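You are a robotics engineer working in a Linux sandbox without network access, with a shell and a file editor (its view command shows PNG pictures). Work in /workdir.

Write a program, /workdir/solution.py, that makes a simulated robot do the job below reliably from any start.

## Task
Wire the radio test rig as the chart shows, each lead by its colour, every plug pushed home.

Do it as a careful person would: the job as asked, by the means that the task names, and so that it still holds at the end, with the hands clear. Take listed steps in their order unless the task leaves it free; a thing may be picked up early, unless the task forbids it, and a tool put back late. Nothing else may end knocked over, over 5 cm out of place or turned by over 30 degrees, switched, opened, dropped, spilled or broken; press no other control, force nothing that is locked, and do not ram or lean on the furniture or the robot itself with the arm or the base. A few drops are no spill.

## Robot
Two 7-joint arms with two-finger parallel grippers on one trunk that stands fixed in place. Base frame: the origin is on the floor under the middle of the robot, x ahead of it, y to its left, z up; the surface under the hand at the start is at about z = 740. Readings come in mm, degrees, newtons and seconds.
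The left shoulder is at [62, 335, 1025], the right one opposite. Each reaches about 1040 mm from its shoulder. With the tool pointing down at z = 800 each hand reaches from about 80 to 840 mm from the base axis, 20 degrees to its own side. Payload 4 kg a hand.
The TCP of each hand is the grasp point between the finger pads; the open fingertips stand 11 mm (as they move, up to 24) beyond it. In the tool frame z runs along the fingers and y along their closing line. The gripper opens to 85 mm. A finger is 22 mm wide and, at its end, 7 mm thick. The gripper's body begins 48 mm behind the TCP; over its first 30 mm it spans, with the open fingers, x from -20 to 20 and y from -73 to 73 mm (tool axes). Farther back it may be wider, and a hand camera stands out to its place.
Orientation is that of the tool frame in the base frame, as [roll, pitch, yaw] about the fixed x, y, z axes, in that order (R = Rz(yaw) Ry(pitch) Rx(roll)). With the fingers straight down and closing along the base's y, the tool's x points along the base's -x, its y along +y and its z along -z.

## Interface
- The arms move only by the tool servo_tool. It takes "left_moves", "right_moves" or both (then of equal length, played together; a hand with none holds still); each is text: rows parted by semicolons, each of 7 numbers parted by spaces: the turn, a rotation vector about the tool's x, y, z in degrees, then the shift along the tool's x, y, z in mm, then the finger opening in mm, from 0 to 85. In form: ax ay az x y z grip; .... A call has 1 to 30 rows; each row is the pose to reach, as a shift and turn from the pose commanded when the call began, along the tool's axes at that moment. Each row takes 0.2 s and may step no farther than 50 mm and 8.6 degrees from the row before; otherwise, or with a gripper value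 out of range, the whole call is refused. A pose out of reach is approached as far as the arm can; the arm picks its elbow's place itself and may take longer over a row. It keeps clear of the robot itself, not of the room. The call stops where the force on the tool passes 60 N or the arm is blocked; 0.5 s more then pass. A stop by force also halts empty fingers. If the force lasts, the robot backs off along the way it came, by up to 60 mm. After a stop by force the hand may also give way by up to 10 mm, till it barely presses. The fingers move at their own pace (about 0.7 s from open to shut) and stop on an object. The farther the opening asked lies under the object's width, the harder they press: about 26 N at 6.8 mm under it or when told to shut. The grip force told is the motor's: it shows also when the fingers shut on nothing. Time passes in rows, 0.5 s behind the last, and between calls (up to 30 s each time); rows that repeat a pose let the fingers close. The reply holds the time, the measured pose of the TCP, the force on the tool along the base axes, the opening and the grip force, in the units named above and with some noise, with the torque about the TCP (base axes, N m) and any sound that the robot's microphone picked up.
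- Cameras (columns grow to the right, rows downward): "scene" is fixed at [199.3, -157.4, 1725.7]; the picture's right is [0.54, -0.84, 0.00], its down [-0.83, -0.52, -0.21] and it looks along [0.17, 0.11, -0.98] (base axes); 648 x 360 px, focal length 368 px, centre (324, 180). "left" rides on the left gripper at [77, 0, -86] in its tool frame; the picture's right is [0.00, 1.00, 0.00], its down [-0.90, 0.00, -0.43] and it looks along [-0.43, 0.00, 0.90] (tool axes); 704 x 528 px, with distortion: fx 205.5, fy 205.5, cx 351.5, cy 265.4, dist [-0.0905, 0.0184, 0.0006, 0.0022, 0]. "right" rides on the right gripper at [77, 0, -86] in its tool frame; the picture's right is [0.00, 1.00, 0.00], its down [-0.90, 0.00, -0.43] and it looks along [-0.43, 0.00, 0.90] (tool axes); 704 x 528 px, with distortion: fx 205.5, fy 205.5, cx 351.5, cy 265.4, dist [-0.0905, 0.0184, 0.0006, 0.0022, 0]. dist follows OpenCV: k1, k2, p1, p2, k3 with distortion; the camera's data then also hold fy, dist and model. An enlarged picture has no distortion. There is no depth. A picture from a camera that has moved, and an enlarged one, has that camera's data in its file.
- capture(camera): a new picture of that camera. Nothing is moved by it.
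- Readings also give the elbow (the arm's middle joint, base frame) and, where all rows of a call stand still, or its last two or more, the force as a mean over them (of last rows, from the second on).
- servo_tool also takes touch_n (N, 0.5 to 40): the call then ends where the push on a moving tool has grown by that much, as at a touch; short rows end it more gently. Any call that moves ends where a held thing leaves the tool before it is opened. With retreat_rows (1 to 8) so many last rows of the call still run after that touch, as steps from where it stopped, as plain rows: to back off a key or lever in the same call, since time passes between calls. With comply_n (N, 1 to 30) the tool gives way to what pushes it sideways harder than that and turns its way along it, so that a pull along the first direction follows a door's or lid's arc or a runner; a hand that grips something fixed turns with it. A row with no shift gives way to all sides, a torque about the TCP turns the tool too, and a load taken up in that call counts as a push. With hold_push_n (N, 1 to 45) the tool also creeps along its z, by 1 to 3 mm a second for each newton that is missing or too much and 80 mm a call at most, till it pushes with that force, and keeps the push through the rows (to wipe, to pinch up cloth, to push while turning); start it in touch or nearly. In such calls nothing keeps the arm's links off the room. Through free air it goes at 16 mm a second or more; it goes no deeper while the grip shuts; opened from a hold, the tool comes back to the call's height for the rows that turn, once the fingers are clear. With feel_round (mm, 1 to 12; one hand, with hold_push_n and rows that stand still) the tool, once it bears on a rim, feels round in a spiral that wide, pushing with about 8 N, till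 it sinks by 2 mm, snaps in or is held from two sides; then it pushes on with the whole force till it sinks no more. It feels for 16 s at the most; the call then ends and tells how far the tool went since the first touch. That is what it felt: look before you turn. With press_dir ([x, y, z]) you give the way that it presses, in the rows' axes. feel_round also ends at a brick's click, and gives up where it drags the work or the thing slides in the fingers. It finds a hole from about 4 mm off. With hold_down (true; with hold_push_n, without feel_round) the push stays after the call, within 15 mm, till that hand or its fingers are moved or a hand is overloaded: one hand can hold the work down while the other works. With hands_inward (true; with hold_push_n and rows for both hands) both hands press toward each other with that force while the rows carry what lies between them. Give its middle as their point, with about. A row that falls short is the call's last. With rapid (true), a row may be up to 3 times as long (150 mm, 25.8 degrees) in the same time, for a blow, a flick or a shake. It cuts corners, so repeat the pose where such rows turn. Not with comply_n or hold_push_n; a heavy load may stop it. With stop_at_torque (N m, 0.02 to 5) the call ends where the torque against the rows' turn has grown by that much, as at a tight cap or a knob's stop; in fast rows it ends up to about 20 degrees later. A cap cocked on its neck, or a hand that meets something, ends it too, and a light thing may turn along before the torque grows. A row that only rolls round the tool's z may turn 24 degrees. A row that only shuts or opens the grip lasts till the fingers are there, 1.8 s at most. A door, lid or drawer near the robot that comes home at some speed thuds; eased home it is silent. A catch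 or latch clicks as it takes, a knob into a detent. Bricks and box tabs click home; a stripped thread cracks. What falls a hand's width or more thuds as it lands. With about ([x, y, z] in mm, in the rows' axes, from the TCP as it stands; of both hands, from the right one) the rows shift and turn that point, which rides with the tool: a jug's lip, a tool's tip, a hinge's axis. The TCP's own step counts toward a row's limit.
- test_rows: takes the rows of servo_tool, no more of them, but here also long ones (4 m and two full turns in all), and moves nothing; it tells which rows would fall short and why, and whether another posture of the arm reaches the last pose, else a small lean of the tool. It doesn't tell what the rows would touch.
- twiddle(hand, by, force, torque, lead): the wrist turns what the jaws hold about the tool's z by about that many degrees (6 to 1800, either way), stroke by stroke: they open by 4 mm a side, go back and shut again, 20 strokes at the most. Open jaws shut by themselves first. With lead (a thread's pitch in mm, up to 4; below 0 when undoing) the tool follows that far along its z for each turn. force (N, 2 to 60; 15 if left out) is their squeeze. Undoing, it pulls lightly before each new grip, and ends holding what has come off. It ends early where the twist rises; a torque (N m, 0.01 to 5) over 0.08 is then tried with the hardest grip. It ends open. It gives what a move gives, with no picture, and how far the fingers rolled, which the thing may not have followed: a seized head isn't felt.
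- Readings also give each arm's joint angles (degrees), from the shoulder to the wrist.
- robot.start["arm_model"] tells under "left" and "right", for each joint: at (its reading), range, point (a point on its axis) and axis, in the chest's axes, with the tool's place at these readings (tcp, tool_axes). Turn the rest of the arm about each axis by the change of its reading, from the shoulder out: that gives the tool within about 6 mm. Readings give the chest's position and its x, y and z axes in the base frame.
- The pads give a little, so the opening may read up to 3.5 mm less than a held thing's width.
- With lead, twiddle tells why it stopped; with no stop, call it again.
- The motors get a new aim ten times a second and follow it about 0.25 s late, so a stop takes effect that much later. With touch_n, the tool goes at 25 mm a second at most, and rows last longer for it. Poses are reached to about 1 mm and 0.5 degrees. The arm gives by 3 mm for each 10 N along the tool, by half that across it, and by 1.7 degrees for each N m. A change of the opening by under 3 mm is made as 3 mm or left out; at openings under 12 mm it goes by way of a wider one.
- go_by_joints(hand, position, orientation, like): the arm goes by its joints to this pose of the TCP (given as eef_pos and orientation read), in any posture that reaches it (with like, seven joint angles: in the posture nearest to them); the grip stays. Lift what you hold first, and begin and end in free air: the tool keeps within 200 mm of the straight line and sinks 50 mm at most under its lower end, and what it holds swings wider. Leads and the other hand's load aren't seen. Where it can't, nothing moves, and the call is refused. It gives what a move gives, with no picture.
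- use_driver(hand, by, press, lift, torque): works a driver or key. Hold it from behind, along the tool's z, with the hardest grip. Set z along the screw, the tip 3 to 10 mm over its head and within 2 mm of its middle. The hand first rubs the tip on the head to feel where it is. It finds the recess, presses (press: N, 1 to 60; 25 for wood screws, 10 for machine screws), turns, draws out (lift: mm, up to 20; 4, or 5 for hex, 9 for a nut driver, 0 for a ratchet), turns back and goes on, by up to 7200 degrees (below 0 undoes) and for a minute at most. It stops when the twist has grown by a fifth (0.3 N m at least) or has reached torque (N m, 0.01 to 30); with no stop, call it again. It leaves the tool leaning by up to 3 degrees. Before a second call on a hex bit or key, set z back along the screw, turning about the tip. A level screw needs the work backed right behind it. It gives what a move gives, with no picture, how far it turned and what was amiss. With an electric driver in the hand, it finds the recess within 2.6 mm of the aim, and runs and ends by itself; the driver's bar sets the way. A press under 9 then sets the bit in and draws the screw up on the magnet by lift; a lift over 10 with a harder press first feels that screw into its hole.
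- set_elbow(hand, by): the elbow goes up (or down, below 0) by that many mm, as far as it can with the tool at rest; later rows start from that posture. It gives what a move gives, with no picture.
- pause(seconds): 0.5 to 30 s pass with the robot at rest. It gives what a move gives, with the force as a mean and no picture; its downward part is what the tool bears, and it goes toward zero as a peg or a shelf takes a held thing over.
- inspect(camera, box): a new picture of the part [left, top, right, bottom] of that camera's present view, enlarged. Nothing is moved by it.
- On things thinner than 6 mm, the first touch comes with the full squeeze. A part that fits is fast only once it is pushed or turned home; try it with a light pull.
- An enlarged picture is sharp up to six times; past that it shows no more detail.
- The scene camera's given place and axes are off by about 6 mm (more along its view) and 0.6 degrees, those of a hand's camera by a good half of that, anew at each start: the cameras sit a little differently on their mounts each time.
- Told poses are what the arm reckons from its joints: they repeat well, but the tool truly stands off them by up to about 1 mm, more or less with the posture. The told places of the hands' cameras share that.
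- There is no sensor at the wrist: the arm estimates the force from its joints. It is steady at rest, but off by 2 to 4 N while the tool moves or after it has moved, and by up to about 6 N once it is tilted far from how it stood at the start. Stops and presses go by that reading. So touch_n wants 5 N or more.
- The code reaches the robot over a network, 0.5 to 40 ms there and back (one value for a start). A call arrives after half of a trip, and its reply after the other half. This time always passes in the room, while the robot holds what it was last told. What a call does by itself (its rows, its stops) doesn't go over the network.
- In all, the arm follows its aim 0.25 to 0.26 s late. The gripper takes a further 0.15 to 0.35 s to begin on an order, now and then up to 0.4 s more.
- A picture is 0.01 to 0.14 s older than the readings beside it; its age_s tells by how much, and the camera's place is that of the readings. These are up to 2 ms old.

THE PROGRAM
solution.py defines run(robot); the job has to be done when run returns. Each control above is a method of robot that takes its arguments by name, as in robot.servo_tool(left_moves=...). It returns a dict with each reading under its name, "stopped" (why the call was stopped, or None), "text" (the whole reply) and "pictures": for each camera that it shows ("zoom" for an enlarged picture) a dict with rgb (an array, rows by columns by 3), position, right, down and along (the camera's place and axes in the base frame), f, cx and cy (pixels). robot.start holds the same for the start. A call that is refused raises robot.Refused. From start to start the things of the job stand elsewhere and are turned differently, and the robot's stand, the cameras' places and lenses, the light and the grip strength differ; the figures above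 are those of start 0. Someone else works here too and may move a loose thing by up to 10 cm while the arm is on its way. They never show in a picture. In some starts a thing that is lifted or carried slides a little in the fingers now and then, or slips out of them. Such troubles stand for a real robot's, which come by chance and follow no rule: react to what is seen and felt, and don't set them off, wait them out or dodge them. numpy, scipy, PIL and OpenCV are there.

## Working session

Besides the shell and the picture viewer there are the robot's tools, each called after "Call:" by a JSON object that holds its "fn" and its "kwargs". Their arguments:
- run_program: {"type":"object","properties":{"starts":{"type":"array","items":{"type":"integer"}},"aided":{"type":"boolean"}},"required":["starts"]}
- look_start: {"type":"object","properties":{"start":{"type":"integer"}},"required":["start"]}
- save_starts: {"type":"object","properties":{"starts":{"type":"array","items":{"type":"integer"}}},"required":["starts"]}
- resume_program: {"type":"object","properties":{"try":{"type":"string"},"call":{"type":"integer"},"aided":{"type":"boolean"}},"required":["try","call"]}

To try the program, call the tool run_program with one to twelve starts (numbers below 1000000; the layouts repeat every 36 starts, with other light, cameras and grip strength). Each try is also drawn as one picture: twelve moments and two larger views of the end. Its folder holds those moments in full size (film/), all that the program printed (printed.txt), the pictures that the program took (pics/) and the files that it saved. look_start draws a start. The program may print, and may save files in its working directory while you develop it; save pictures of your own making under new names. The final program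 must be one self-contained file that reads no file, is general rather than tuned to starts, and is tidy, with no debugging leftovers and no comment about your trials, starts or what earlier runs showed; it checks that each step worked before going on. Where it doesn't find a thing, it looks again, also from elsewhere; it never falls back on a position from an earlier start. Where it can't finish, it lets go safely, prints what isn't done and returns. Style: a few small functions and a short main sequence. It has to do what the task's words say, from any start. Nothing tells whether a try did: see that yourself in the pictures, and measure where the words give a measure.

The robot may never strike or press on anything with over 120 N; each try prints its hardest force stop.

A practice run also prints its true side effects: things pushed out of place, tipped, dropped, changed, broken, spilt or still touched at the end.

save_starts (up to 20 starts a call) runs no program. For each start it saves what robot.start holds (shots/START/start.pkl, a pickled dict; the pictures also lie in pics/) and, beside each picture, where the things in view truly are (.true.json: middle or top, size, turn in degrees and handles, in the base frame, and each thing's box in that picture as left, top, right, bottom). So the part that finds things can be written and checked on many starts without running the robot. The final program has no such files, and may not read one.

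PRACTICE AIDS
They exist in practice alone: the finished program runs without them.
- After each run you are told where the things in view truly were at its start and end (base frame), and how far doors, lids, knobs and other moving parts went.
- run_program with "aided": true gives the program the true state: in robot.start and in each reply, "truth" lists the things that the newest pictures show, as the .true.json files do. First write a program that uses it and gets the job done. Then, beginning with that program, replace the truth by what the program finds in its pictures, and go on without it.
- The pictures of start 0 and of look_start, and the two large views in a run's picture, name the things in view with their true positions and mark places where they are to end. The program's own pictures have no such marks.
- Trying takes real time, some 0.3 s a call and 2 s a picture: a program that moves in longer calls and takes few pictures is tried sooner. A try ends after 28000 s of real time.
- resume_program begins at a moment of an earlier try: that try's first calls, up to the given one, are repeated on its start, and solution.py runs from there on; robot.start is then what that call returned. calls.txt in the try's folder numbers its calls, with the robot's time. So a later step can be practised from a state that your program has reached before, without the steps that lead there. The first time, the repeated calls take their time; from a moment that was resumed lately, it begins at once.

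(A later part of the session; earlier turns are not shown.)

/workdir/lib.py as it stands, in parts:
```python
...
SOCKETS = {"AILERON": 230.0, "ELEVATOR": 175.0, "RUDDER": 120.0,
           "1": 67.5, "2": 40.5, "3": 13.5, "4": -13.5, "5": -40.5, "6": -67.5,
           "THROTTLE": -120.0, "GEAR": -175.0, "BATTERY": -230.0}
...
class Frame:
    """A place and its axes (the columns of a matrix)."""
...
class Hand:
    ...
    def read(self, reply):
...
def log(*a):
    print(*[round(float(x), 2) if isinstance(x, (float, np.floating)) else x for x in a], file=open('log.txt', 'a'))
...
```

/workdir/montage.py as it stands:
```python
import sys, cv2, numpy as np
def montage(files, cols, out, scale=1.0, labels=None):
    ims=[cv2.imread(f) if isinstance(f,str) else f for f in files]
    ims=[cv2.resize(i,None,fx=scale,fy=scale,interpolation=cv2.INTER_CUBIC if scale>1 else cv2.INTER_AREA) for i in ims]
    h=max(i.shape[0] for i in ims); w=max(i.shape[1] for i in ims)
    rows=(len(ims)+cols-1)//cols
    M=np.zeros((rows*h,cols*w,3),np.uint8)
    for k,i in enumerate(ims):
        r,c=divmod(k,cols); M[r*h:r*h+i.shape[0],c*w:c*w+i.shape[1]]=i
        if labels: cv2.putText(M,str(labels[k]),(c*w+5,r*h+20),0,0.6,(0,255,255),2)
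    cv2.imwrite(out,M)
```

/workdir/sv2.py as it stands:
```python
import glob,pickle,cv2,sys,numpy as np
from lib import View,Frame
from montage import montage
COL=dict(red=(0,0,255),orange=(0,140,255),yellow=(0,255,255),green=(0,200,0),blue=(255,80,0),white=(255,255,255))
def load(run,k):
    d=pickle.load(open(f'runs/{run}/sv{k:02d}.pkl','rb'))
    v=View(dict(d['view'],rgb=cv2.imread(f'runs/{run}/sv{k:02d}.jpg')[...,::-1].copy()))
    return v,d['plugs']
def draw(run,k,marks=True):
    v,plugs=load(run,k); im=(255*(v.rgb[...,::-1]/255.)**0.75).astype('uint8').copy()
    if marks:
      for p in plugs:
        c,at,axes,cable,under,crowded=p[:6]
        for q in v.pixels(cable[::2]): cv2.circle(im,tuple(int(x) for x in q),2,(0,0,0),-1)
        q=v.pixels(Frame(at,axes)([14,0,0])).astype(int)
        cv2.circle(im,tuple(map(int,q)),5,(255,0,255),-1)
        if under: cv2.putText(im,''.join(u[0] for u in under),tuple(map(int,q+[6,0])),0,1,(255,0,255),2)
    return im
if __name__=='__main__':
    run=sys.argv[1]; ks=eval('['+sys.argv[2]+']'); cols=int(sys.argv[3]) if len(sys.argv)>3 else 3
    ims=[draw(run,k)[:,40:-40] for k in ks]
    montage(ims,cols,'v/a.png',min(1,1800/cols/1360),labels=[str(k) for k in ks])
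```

View /workdir/v/a1.png

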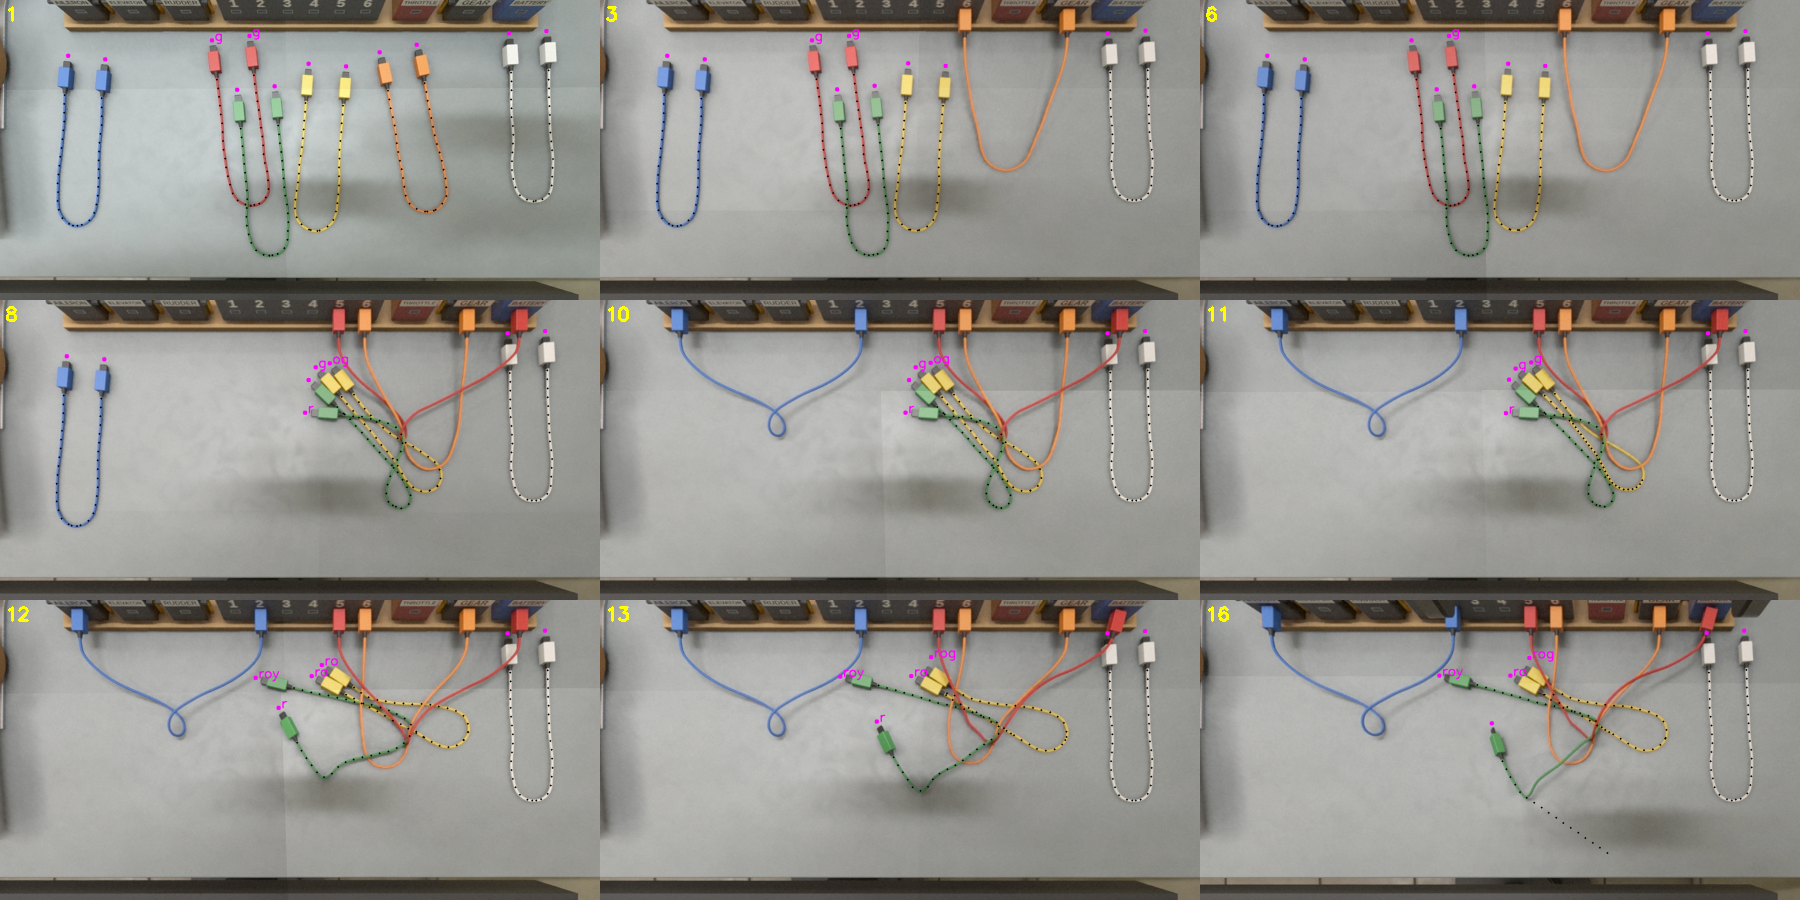

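View /workdir/v/a2.png

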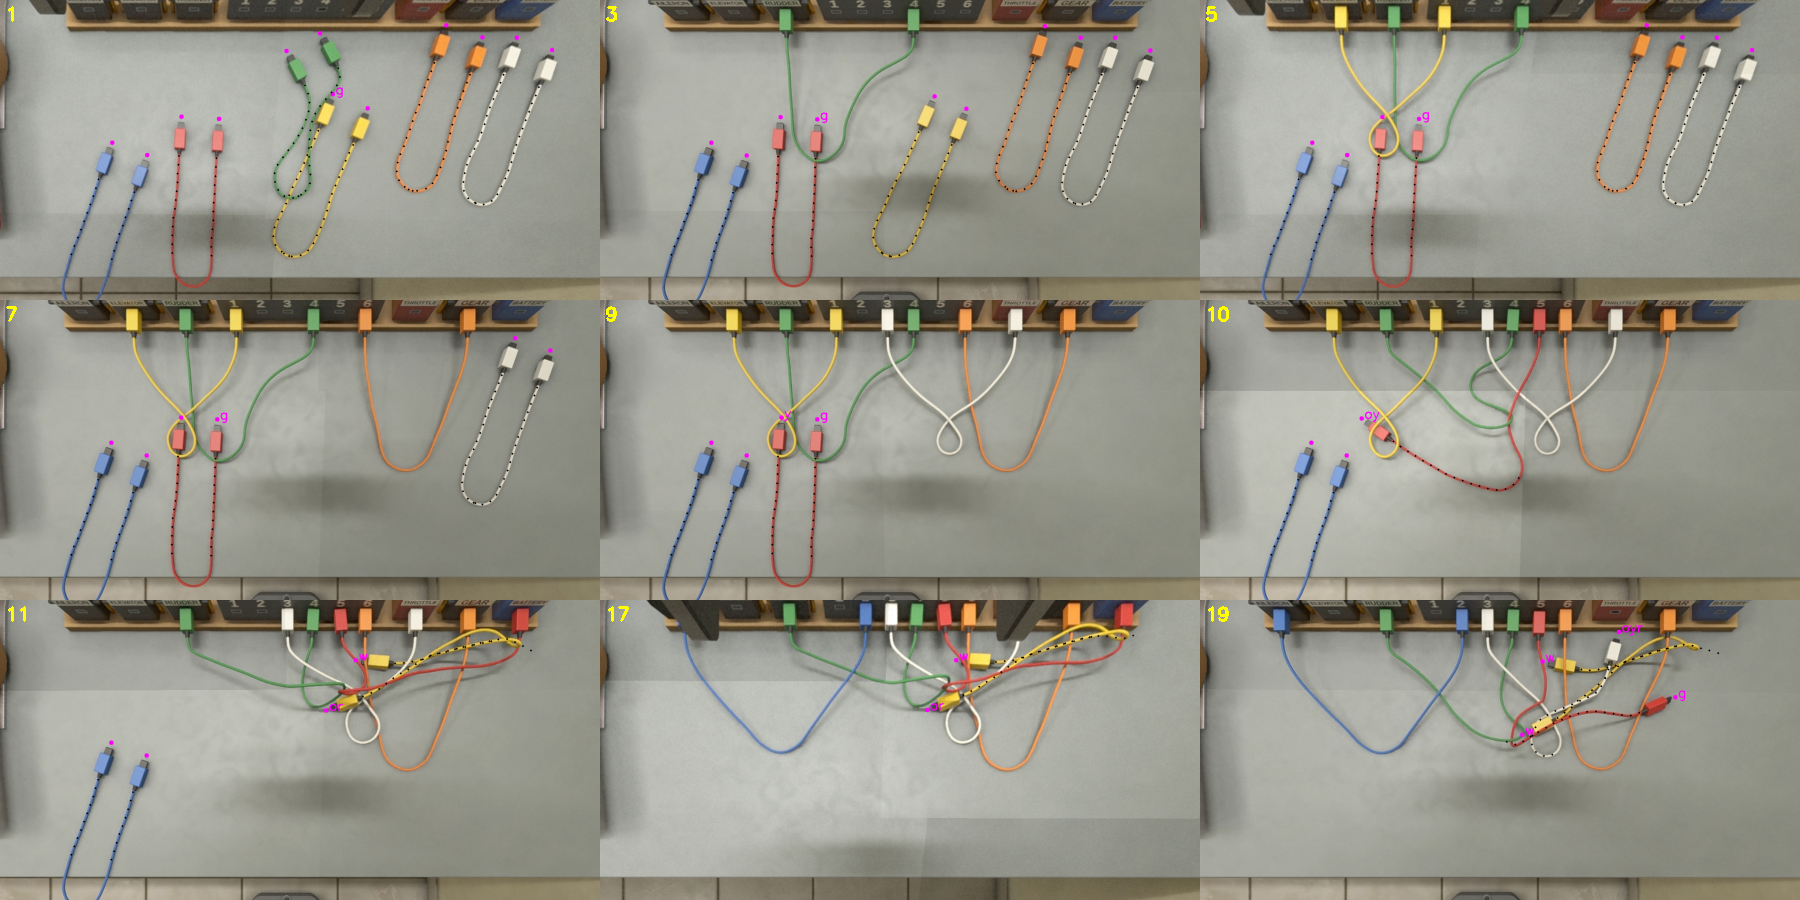

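```bash
cd /workdir && python3 sv2.py 018_start7006 "1,3,5,8,10,12,13,14,15" 3 && cp v/a.png v/a1.png && python3 sv2.py 018_start8015 "1,3,5,6,7,12,15,18,19" 3 && cp v/a.png v/a2.png && python3 sv2.py 018_start12028 "1,3,4,5,6,9" 3 && cp v/a.png v/a3.png; grep -h "  shut" runs/018_start*/log.txt | awk '{print $2}' | sort -n | uniq -c | tr '\n' ';'; grep -A1 "^DRAG" runs/018_start3016/log.txt | head -9
```

```text
     23 0.0;     10 0.3;      2 0.4;      1 0.5;      8 0.7;      9 0.8;      2 1.1;      4 1.2;     10 1.3;      3 1.4;      3 1.5;     16 1.6;      6 1.7;      7 1.9;      6 2.0;      6 2.1;      1 2.2;      1 2.3;      1 2.4;      1 3.9;DRAG yellow right 18 -20 [-61. -50.] [-161.  -70.] time_s: 122.1
  shut 0.0 [-0.24 -0.25  0.52]
--
DRAG yellow right 18 -20 [-62. -50.] [-162.  -70.] time_s: 134.1
  shut 0.4 [-0.01  0.22 -0.08]
--
DRAG yellow right 18 -20 [-62. -50.] [-162.  -70.] time_s: 146.4
  shut 0.0 [0.6  0.41 0.42]
--
```

View /workdir/v/a1.png

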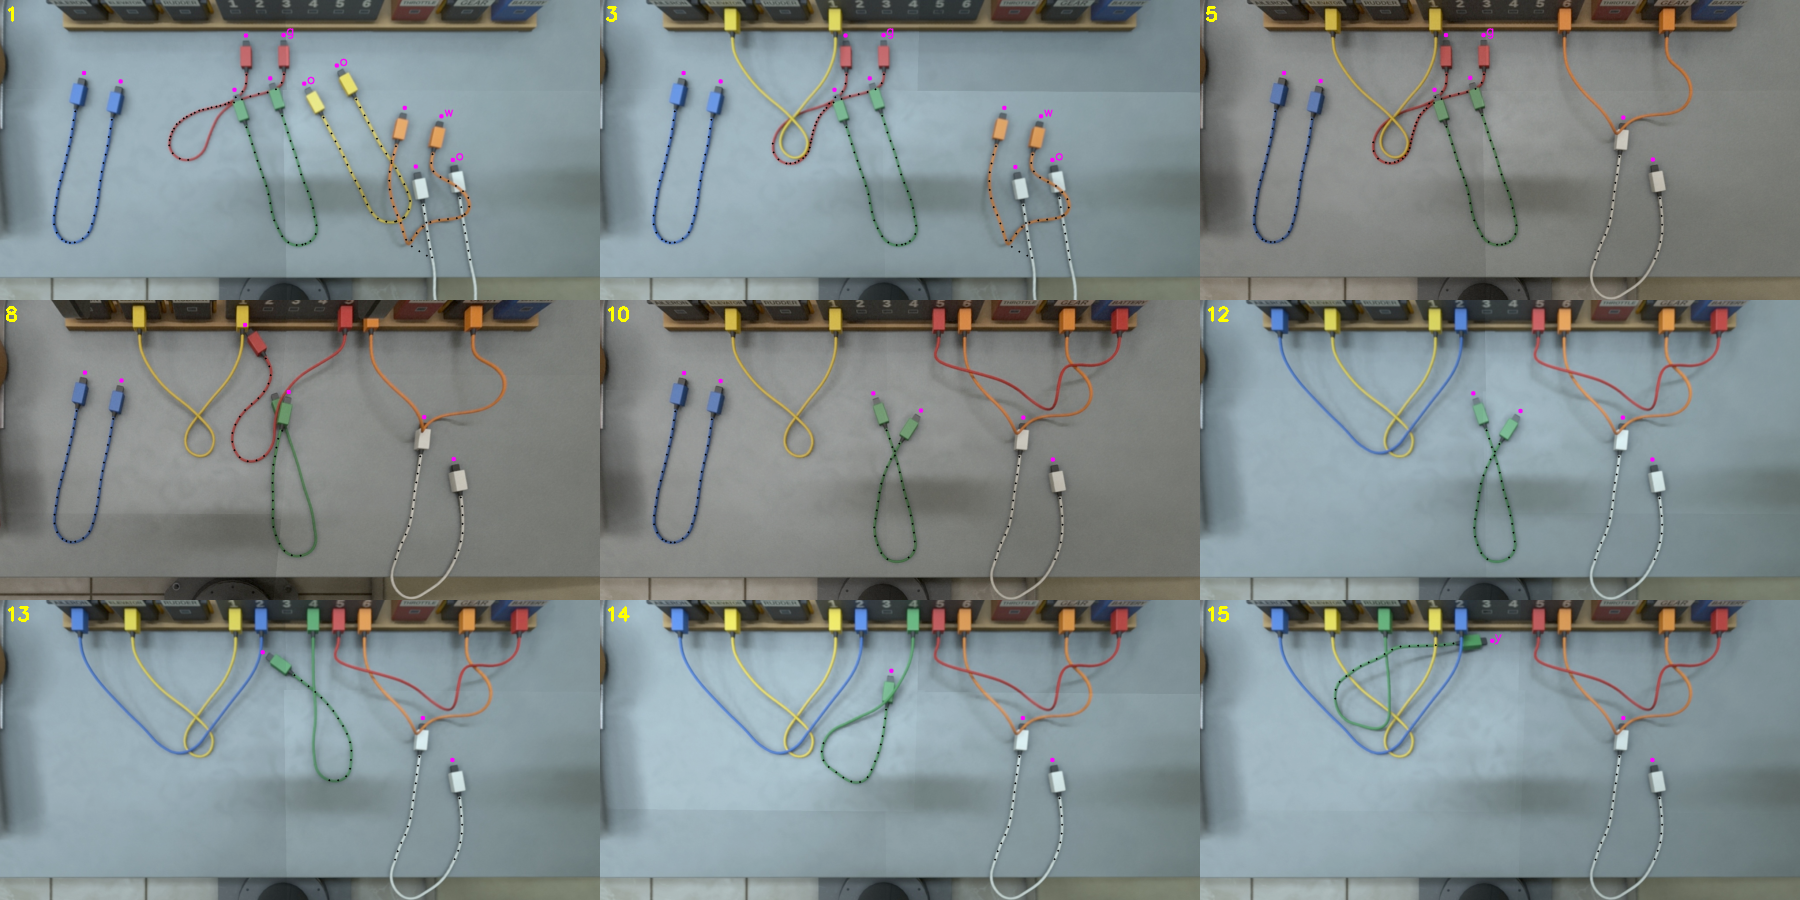

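View /workdir/v/a2.png

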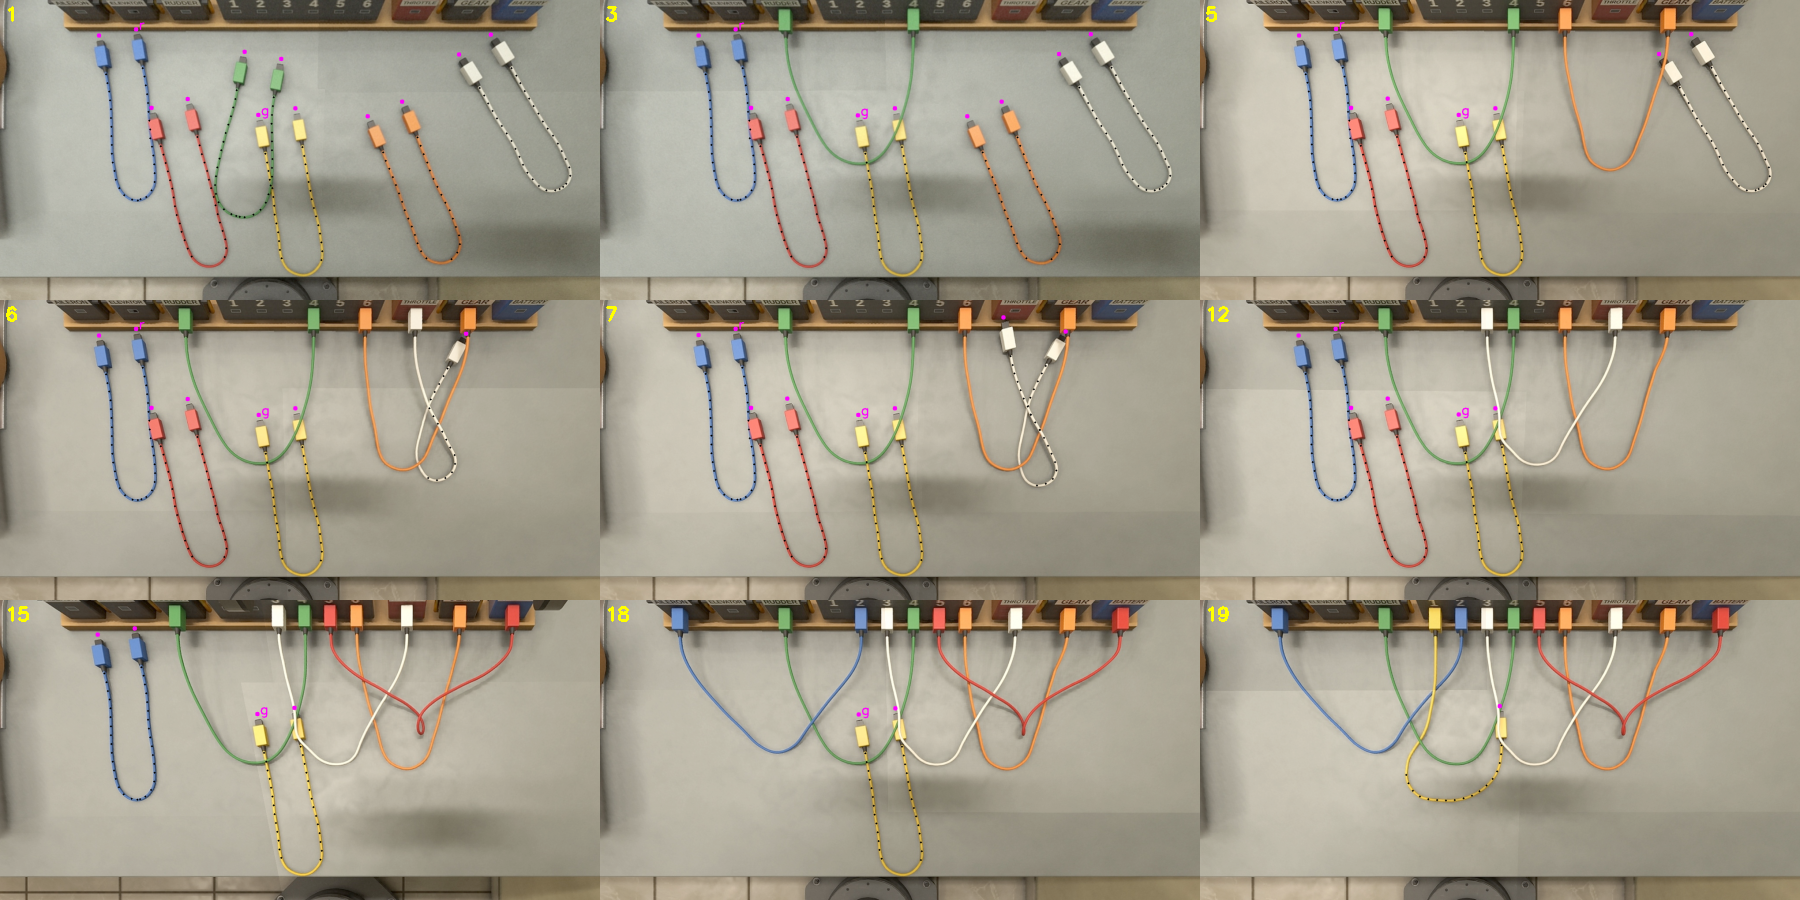

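View /workdir/v/a3.png

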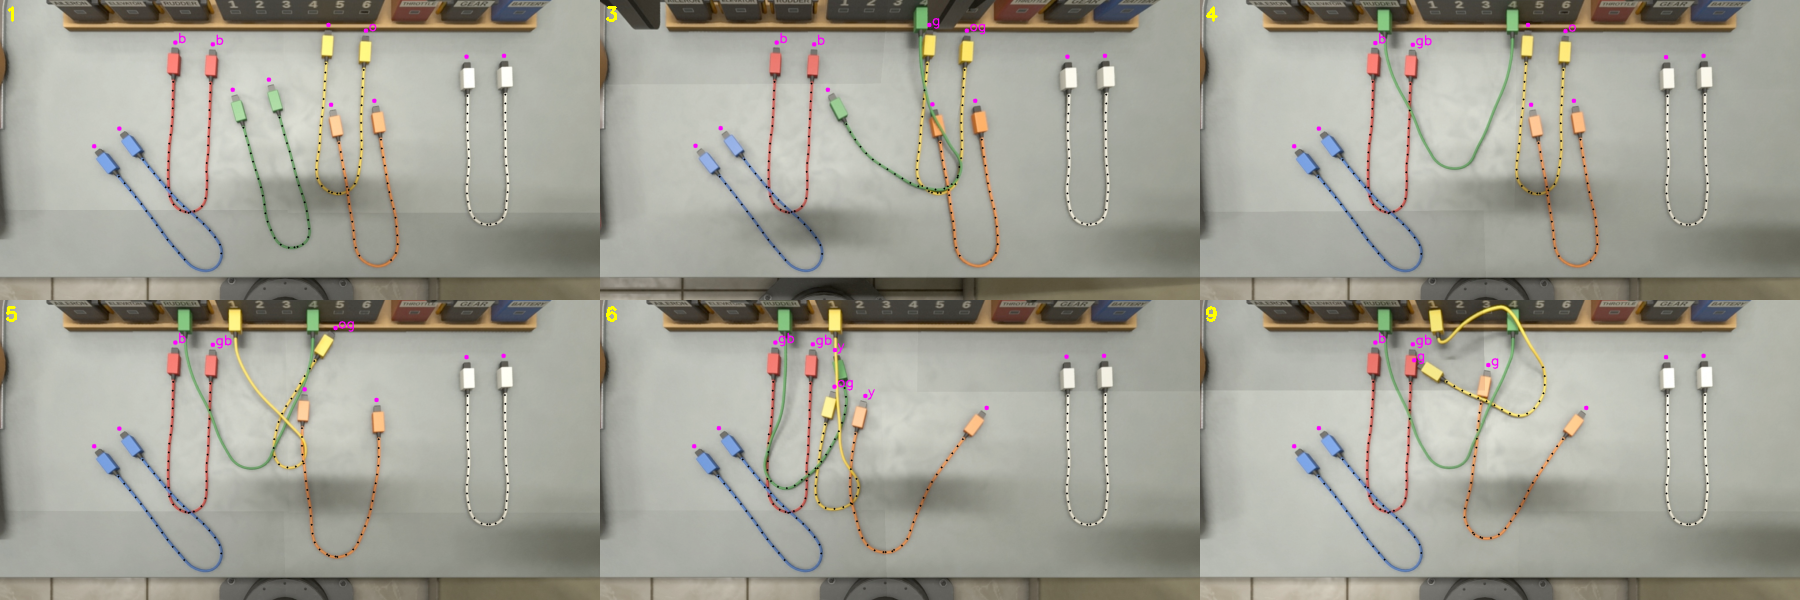

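```bash
cd /workdir && cat > t_mate.py <<'EOF'
import glob,pickle,re,sys,numpy as np
from lib import *
rows=[]
for run in sorted(glob.glob('runs/01[78]_start*')):
    txt=open(run+'/log.txt').read()
    m=re.findall(r'calibrated \w+ \[.*?\] \[(.*?)\]',txt)
    rig=np.array(m[-1].split(),float)
    blocks=re.split(r'^survey (\d+)$',txt,flags=re.M)
    for k,blk in zip(blocks[1::2],blocks[2::2]):
        k=int(k)
        if 'TROUBLE' in blk or 'pop' in blk: break
        m=re.search(r'PLAN (\w+) (\w+)',blk)
        if not m: continue
        P=lambda k:[p for p in pickle.load(open(f'{run}/sv{k:02d}.pkl','rb'))['plugs'] if p[0]==m[1]]
        a=P(k); b=P(k+1)
        fs=glob.glob(f'{run}/close{k:02d}_*.pkl')
        if len(a)!=2 or len(b)!=1: continue
        f=pickle.load(open(fs[0],'rb'))['plug'][0]
        mate=max(a,key=lambda p:np.linalg.norm(p[1]-f))
        s=rig+[0,SOCKETS[m[2]],0]
        rows.append((np.linalg.norm((mate[1]-s)[:2]),(mate[1]-s)[:2].round(0),(b[0][1]-mate[1])[:2].round(0),round(Frame(*mate[1:3]).yaw),round(Frame(*b[0][1:3]).yaw),m[1][0]))
rows.sort(key=lambda r:-r[0])
for r in rows[:34]: print(round(r[0]),*r[1:],sep=' ')
print(len(rows))
EOF
python3 t_mate.py
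```

```text
279 [-109.  256.] [-16.  14.] -8 75 r
249 [-187.  163.] [13.  5.] -29 67 r
237 [-180.  153.] [4. 9.] 21 85 r
235 [-162.  170.] [0. 1.] 32 79 r
225 [-164. -155.] [ 7. -4.] -19 -76 y
224 [-45. 219.] [10. 16.] -20 38 r
222 [-159. -155.] [  6. -10.] -11 -75 y
220 [-88. 201.] [39.  9.] -18 33 r
216 [-70. 204.] [ 2. -0.] -14 54 r
212 [-118.  176.] [ 5. 10.] -5 54 r
205 [-47. 200.] [1. 8.] -16 15 r
181 [-113. -142.] [-0. -4.] -36 -54 y
176 [-111. -137.] [ 3. -7.] -12 -52 y
175 [-113.  133.] [13. 16.] -2 26 r
173 [-109. -134.] [ 2. -7.] -13 -55 y
173 [-101. -140.] [ 1. -5.] -15 -50 y
172 [-107. -134.] [-1. -7.] -22 -51 y
171 [ -83. -150.] [ 0. -4.] -13 -45 w
166 [-148.   75.] [2. 3.] -2 4 r
164 [-132.  -98.] [  6. -14.] -12 -61 w
164 [-112. -121.] [ 4. -8.] -23 -54 b
163 [-107. -123.] [ 17. -11.] 38 -45 w
162 [ -97. -130.] [ 4. -7.] -2 -47 w
160 [-129.   95.] [16. 21.] 1 58 o
159 [-100. -124.] [ 0. -4.] 31 32 y
159 [ -41. -153.] [-1. -2.] -20 -32 w
159 [-148.  -59.] [ 8. -1.] 10 -20 w
157 [ -96. -125.] [-0. -2.] -31 -45 w
157 [ -31. -154.] [ 0. -0.] -17 -16 g
149 [ -23. -148.] [-2. -2.] 27 -4 g
149 [-116.   94.] [ 1. 12.] 24 58 o
149 [ -50. -140.] [ 0. -3.] -10 -31 y
148 [ -80. -125.] [ 4. -7.] 5 -41 w
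147 [ -43. -141.] [ 0. -1.] -19 -28 y
85
```

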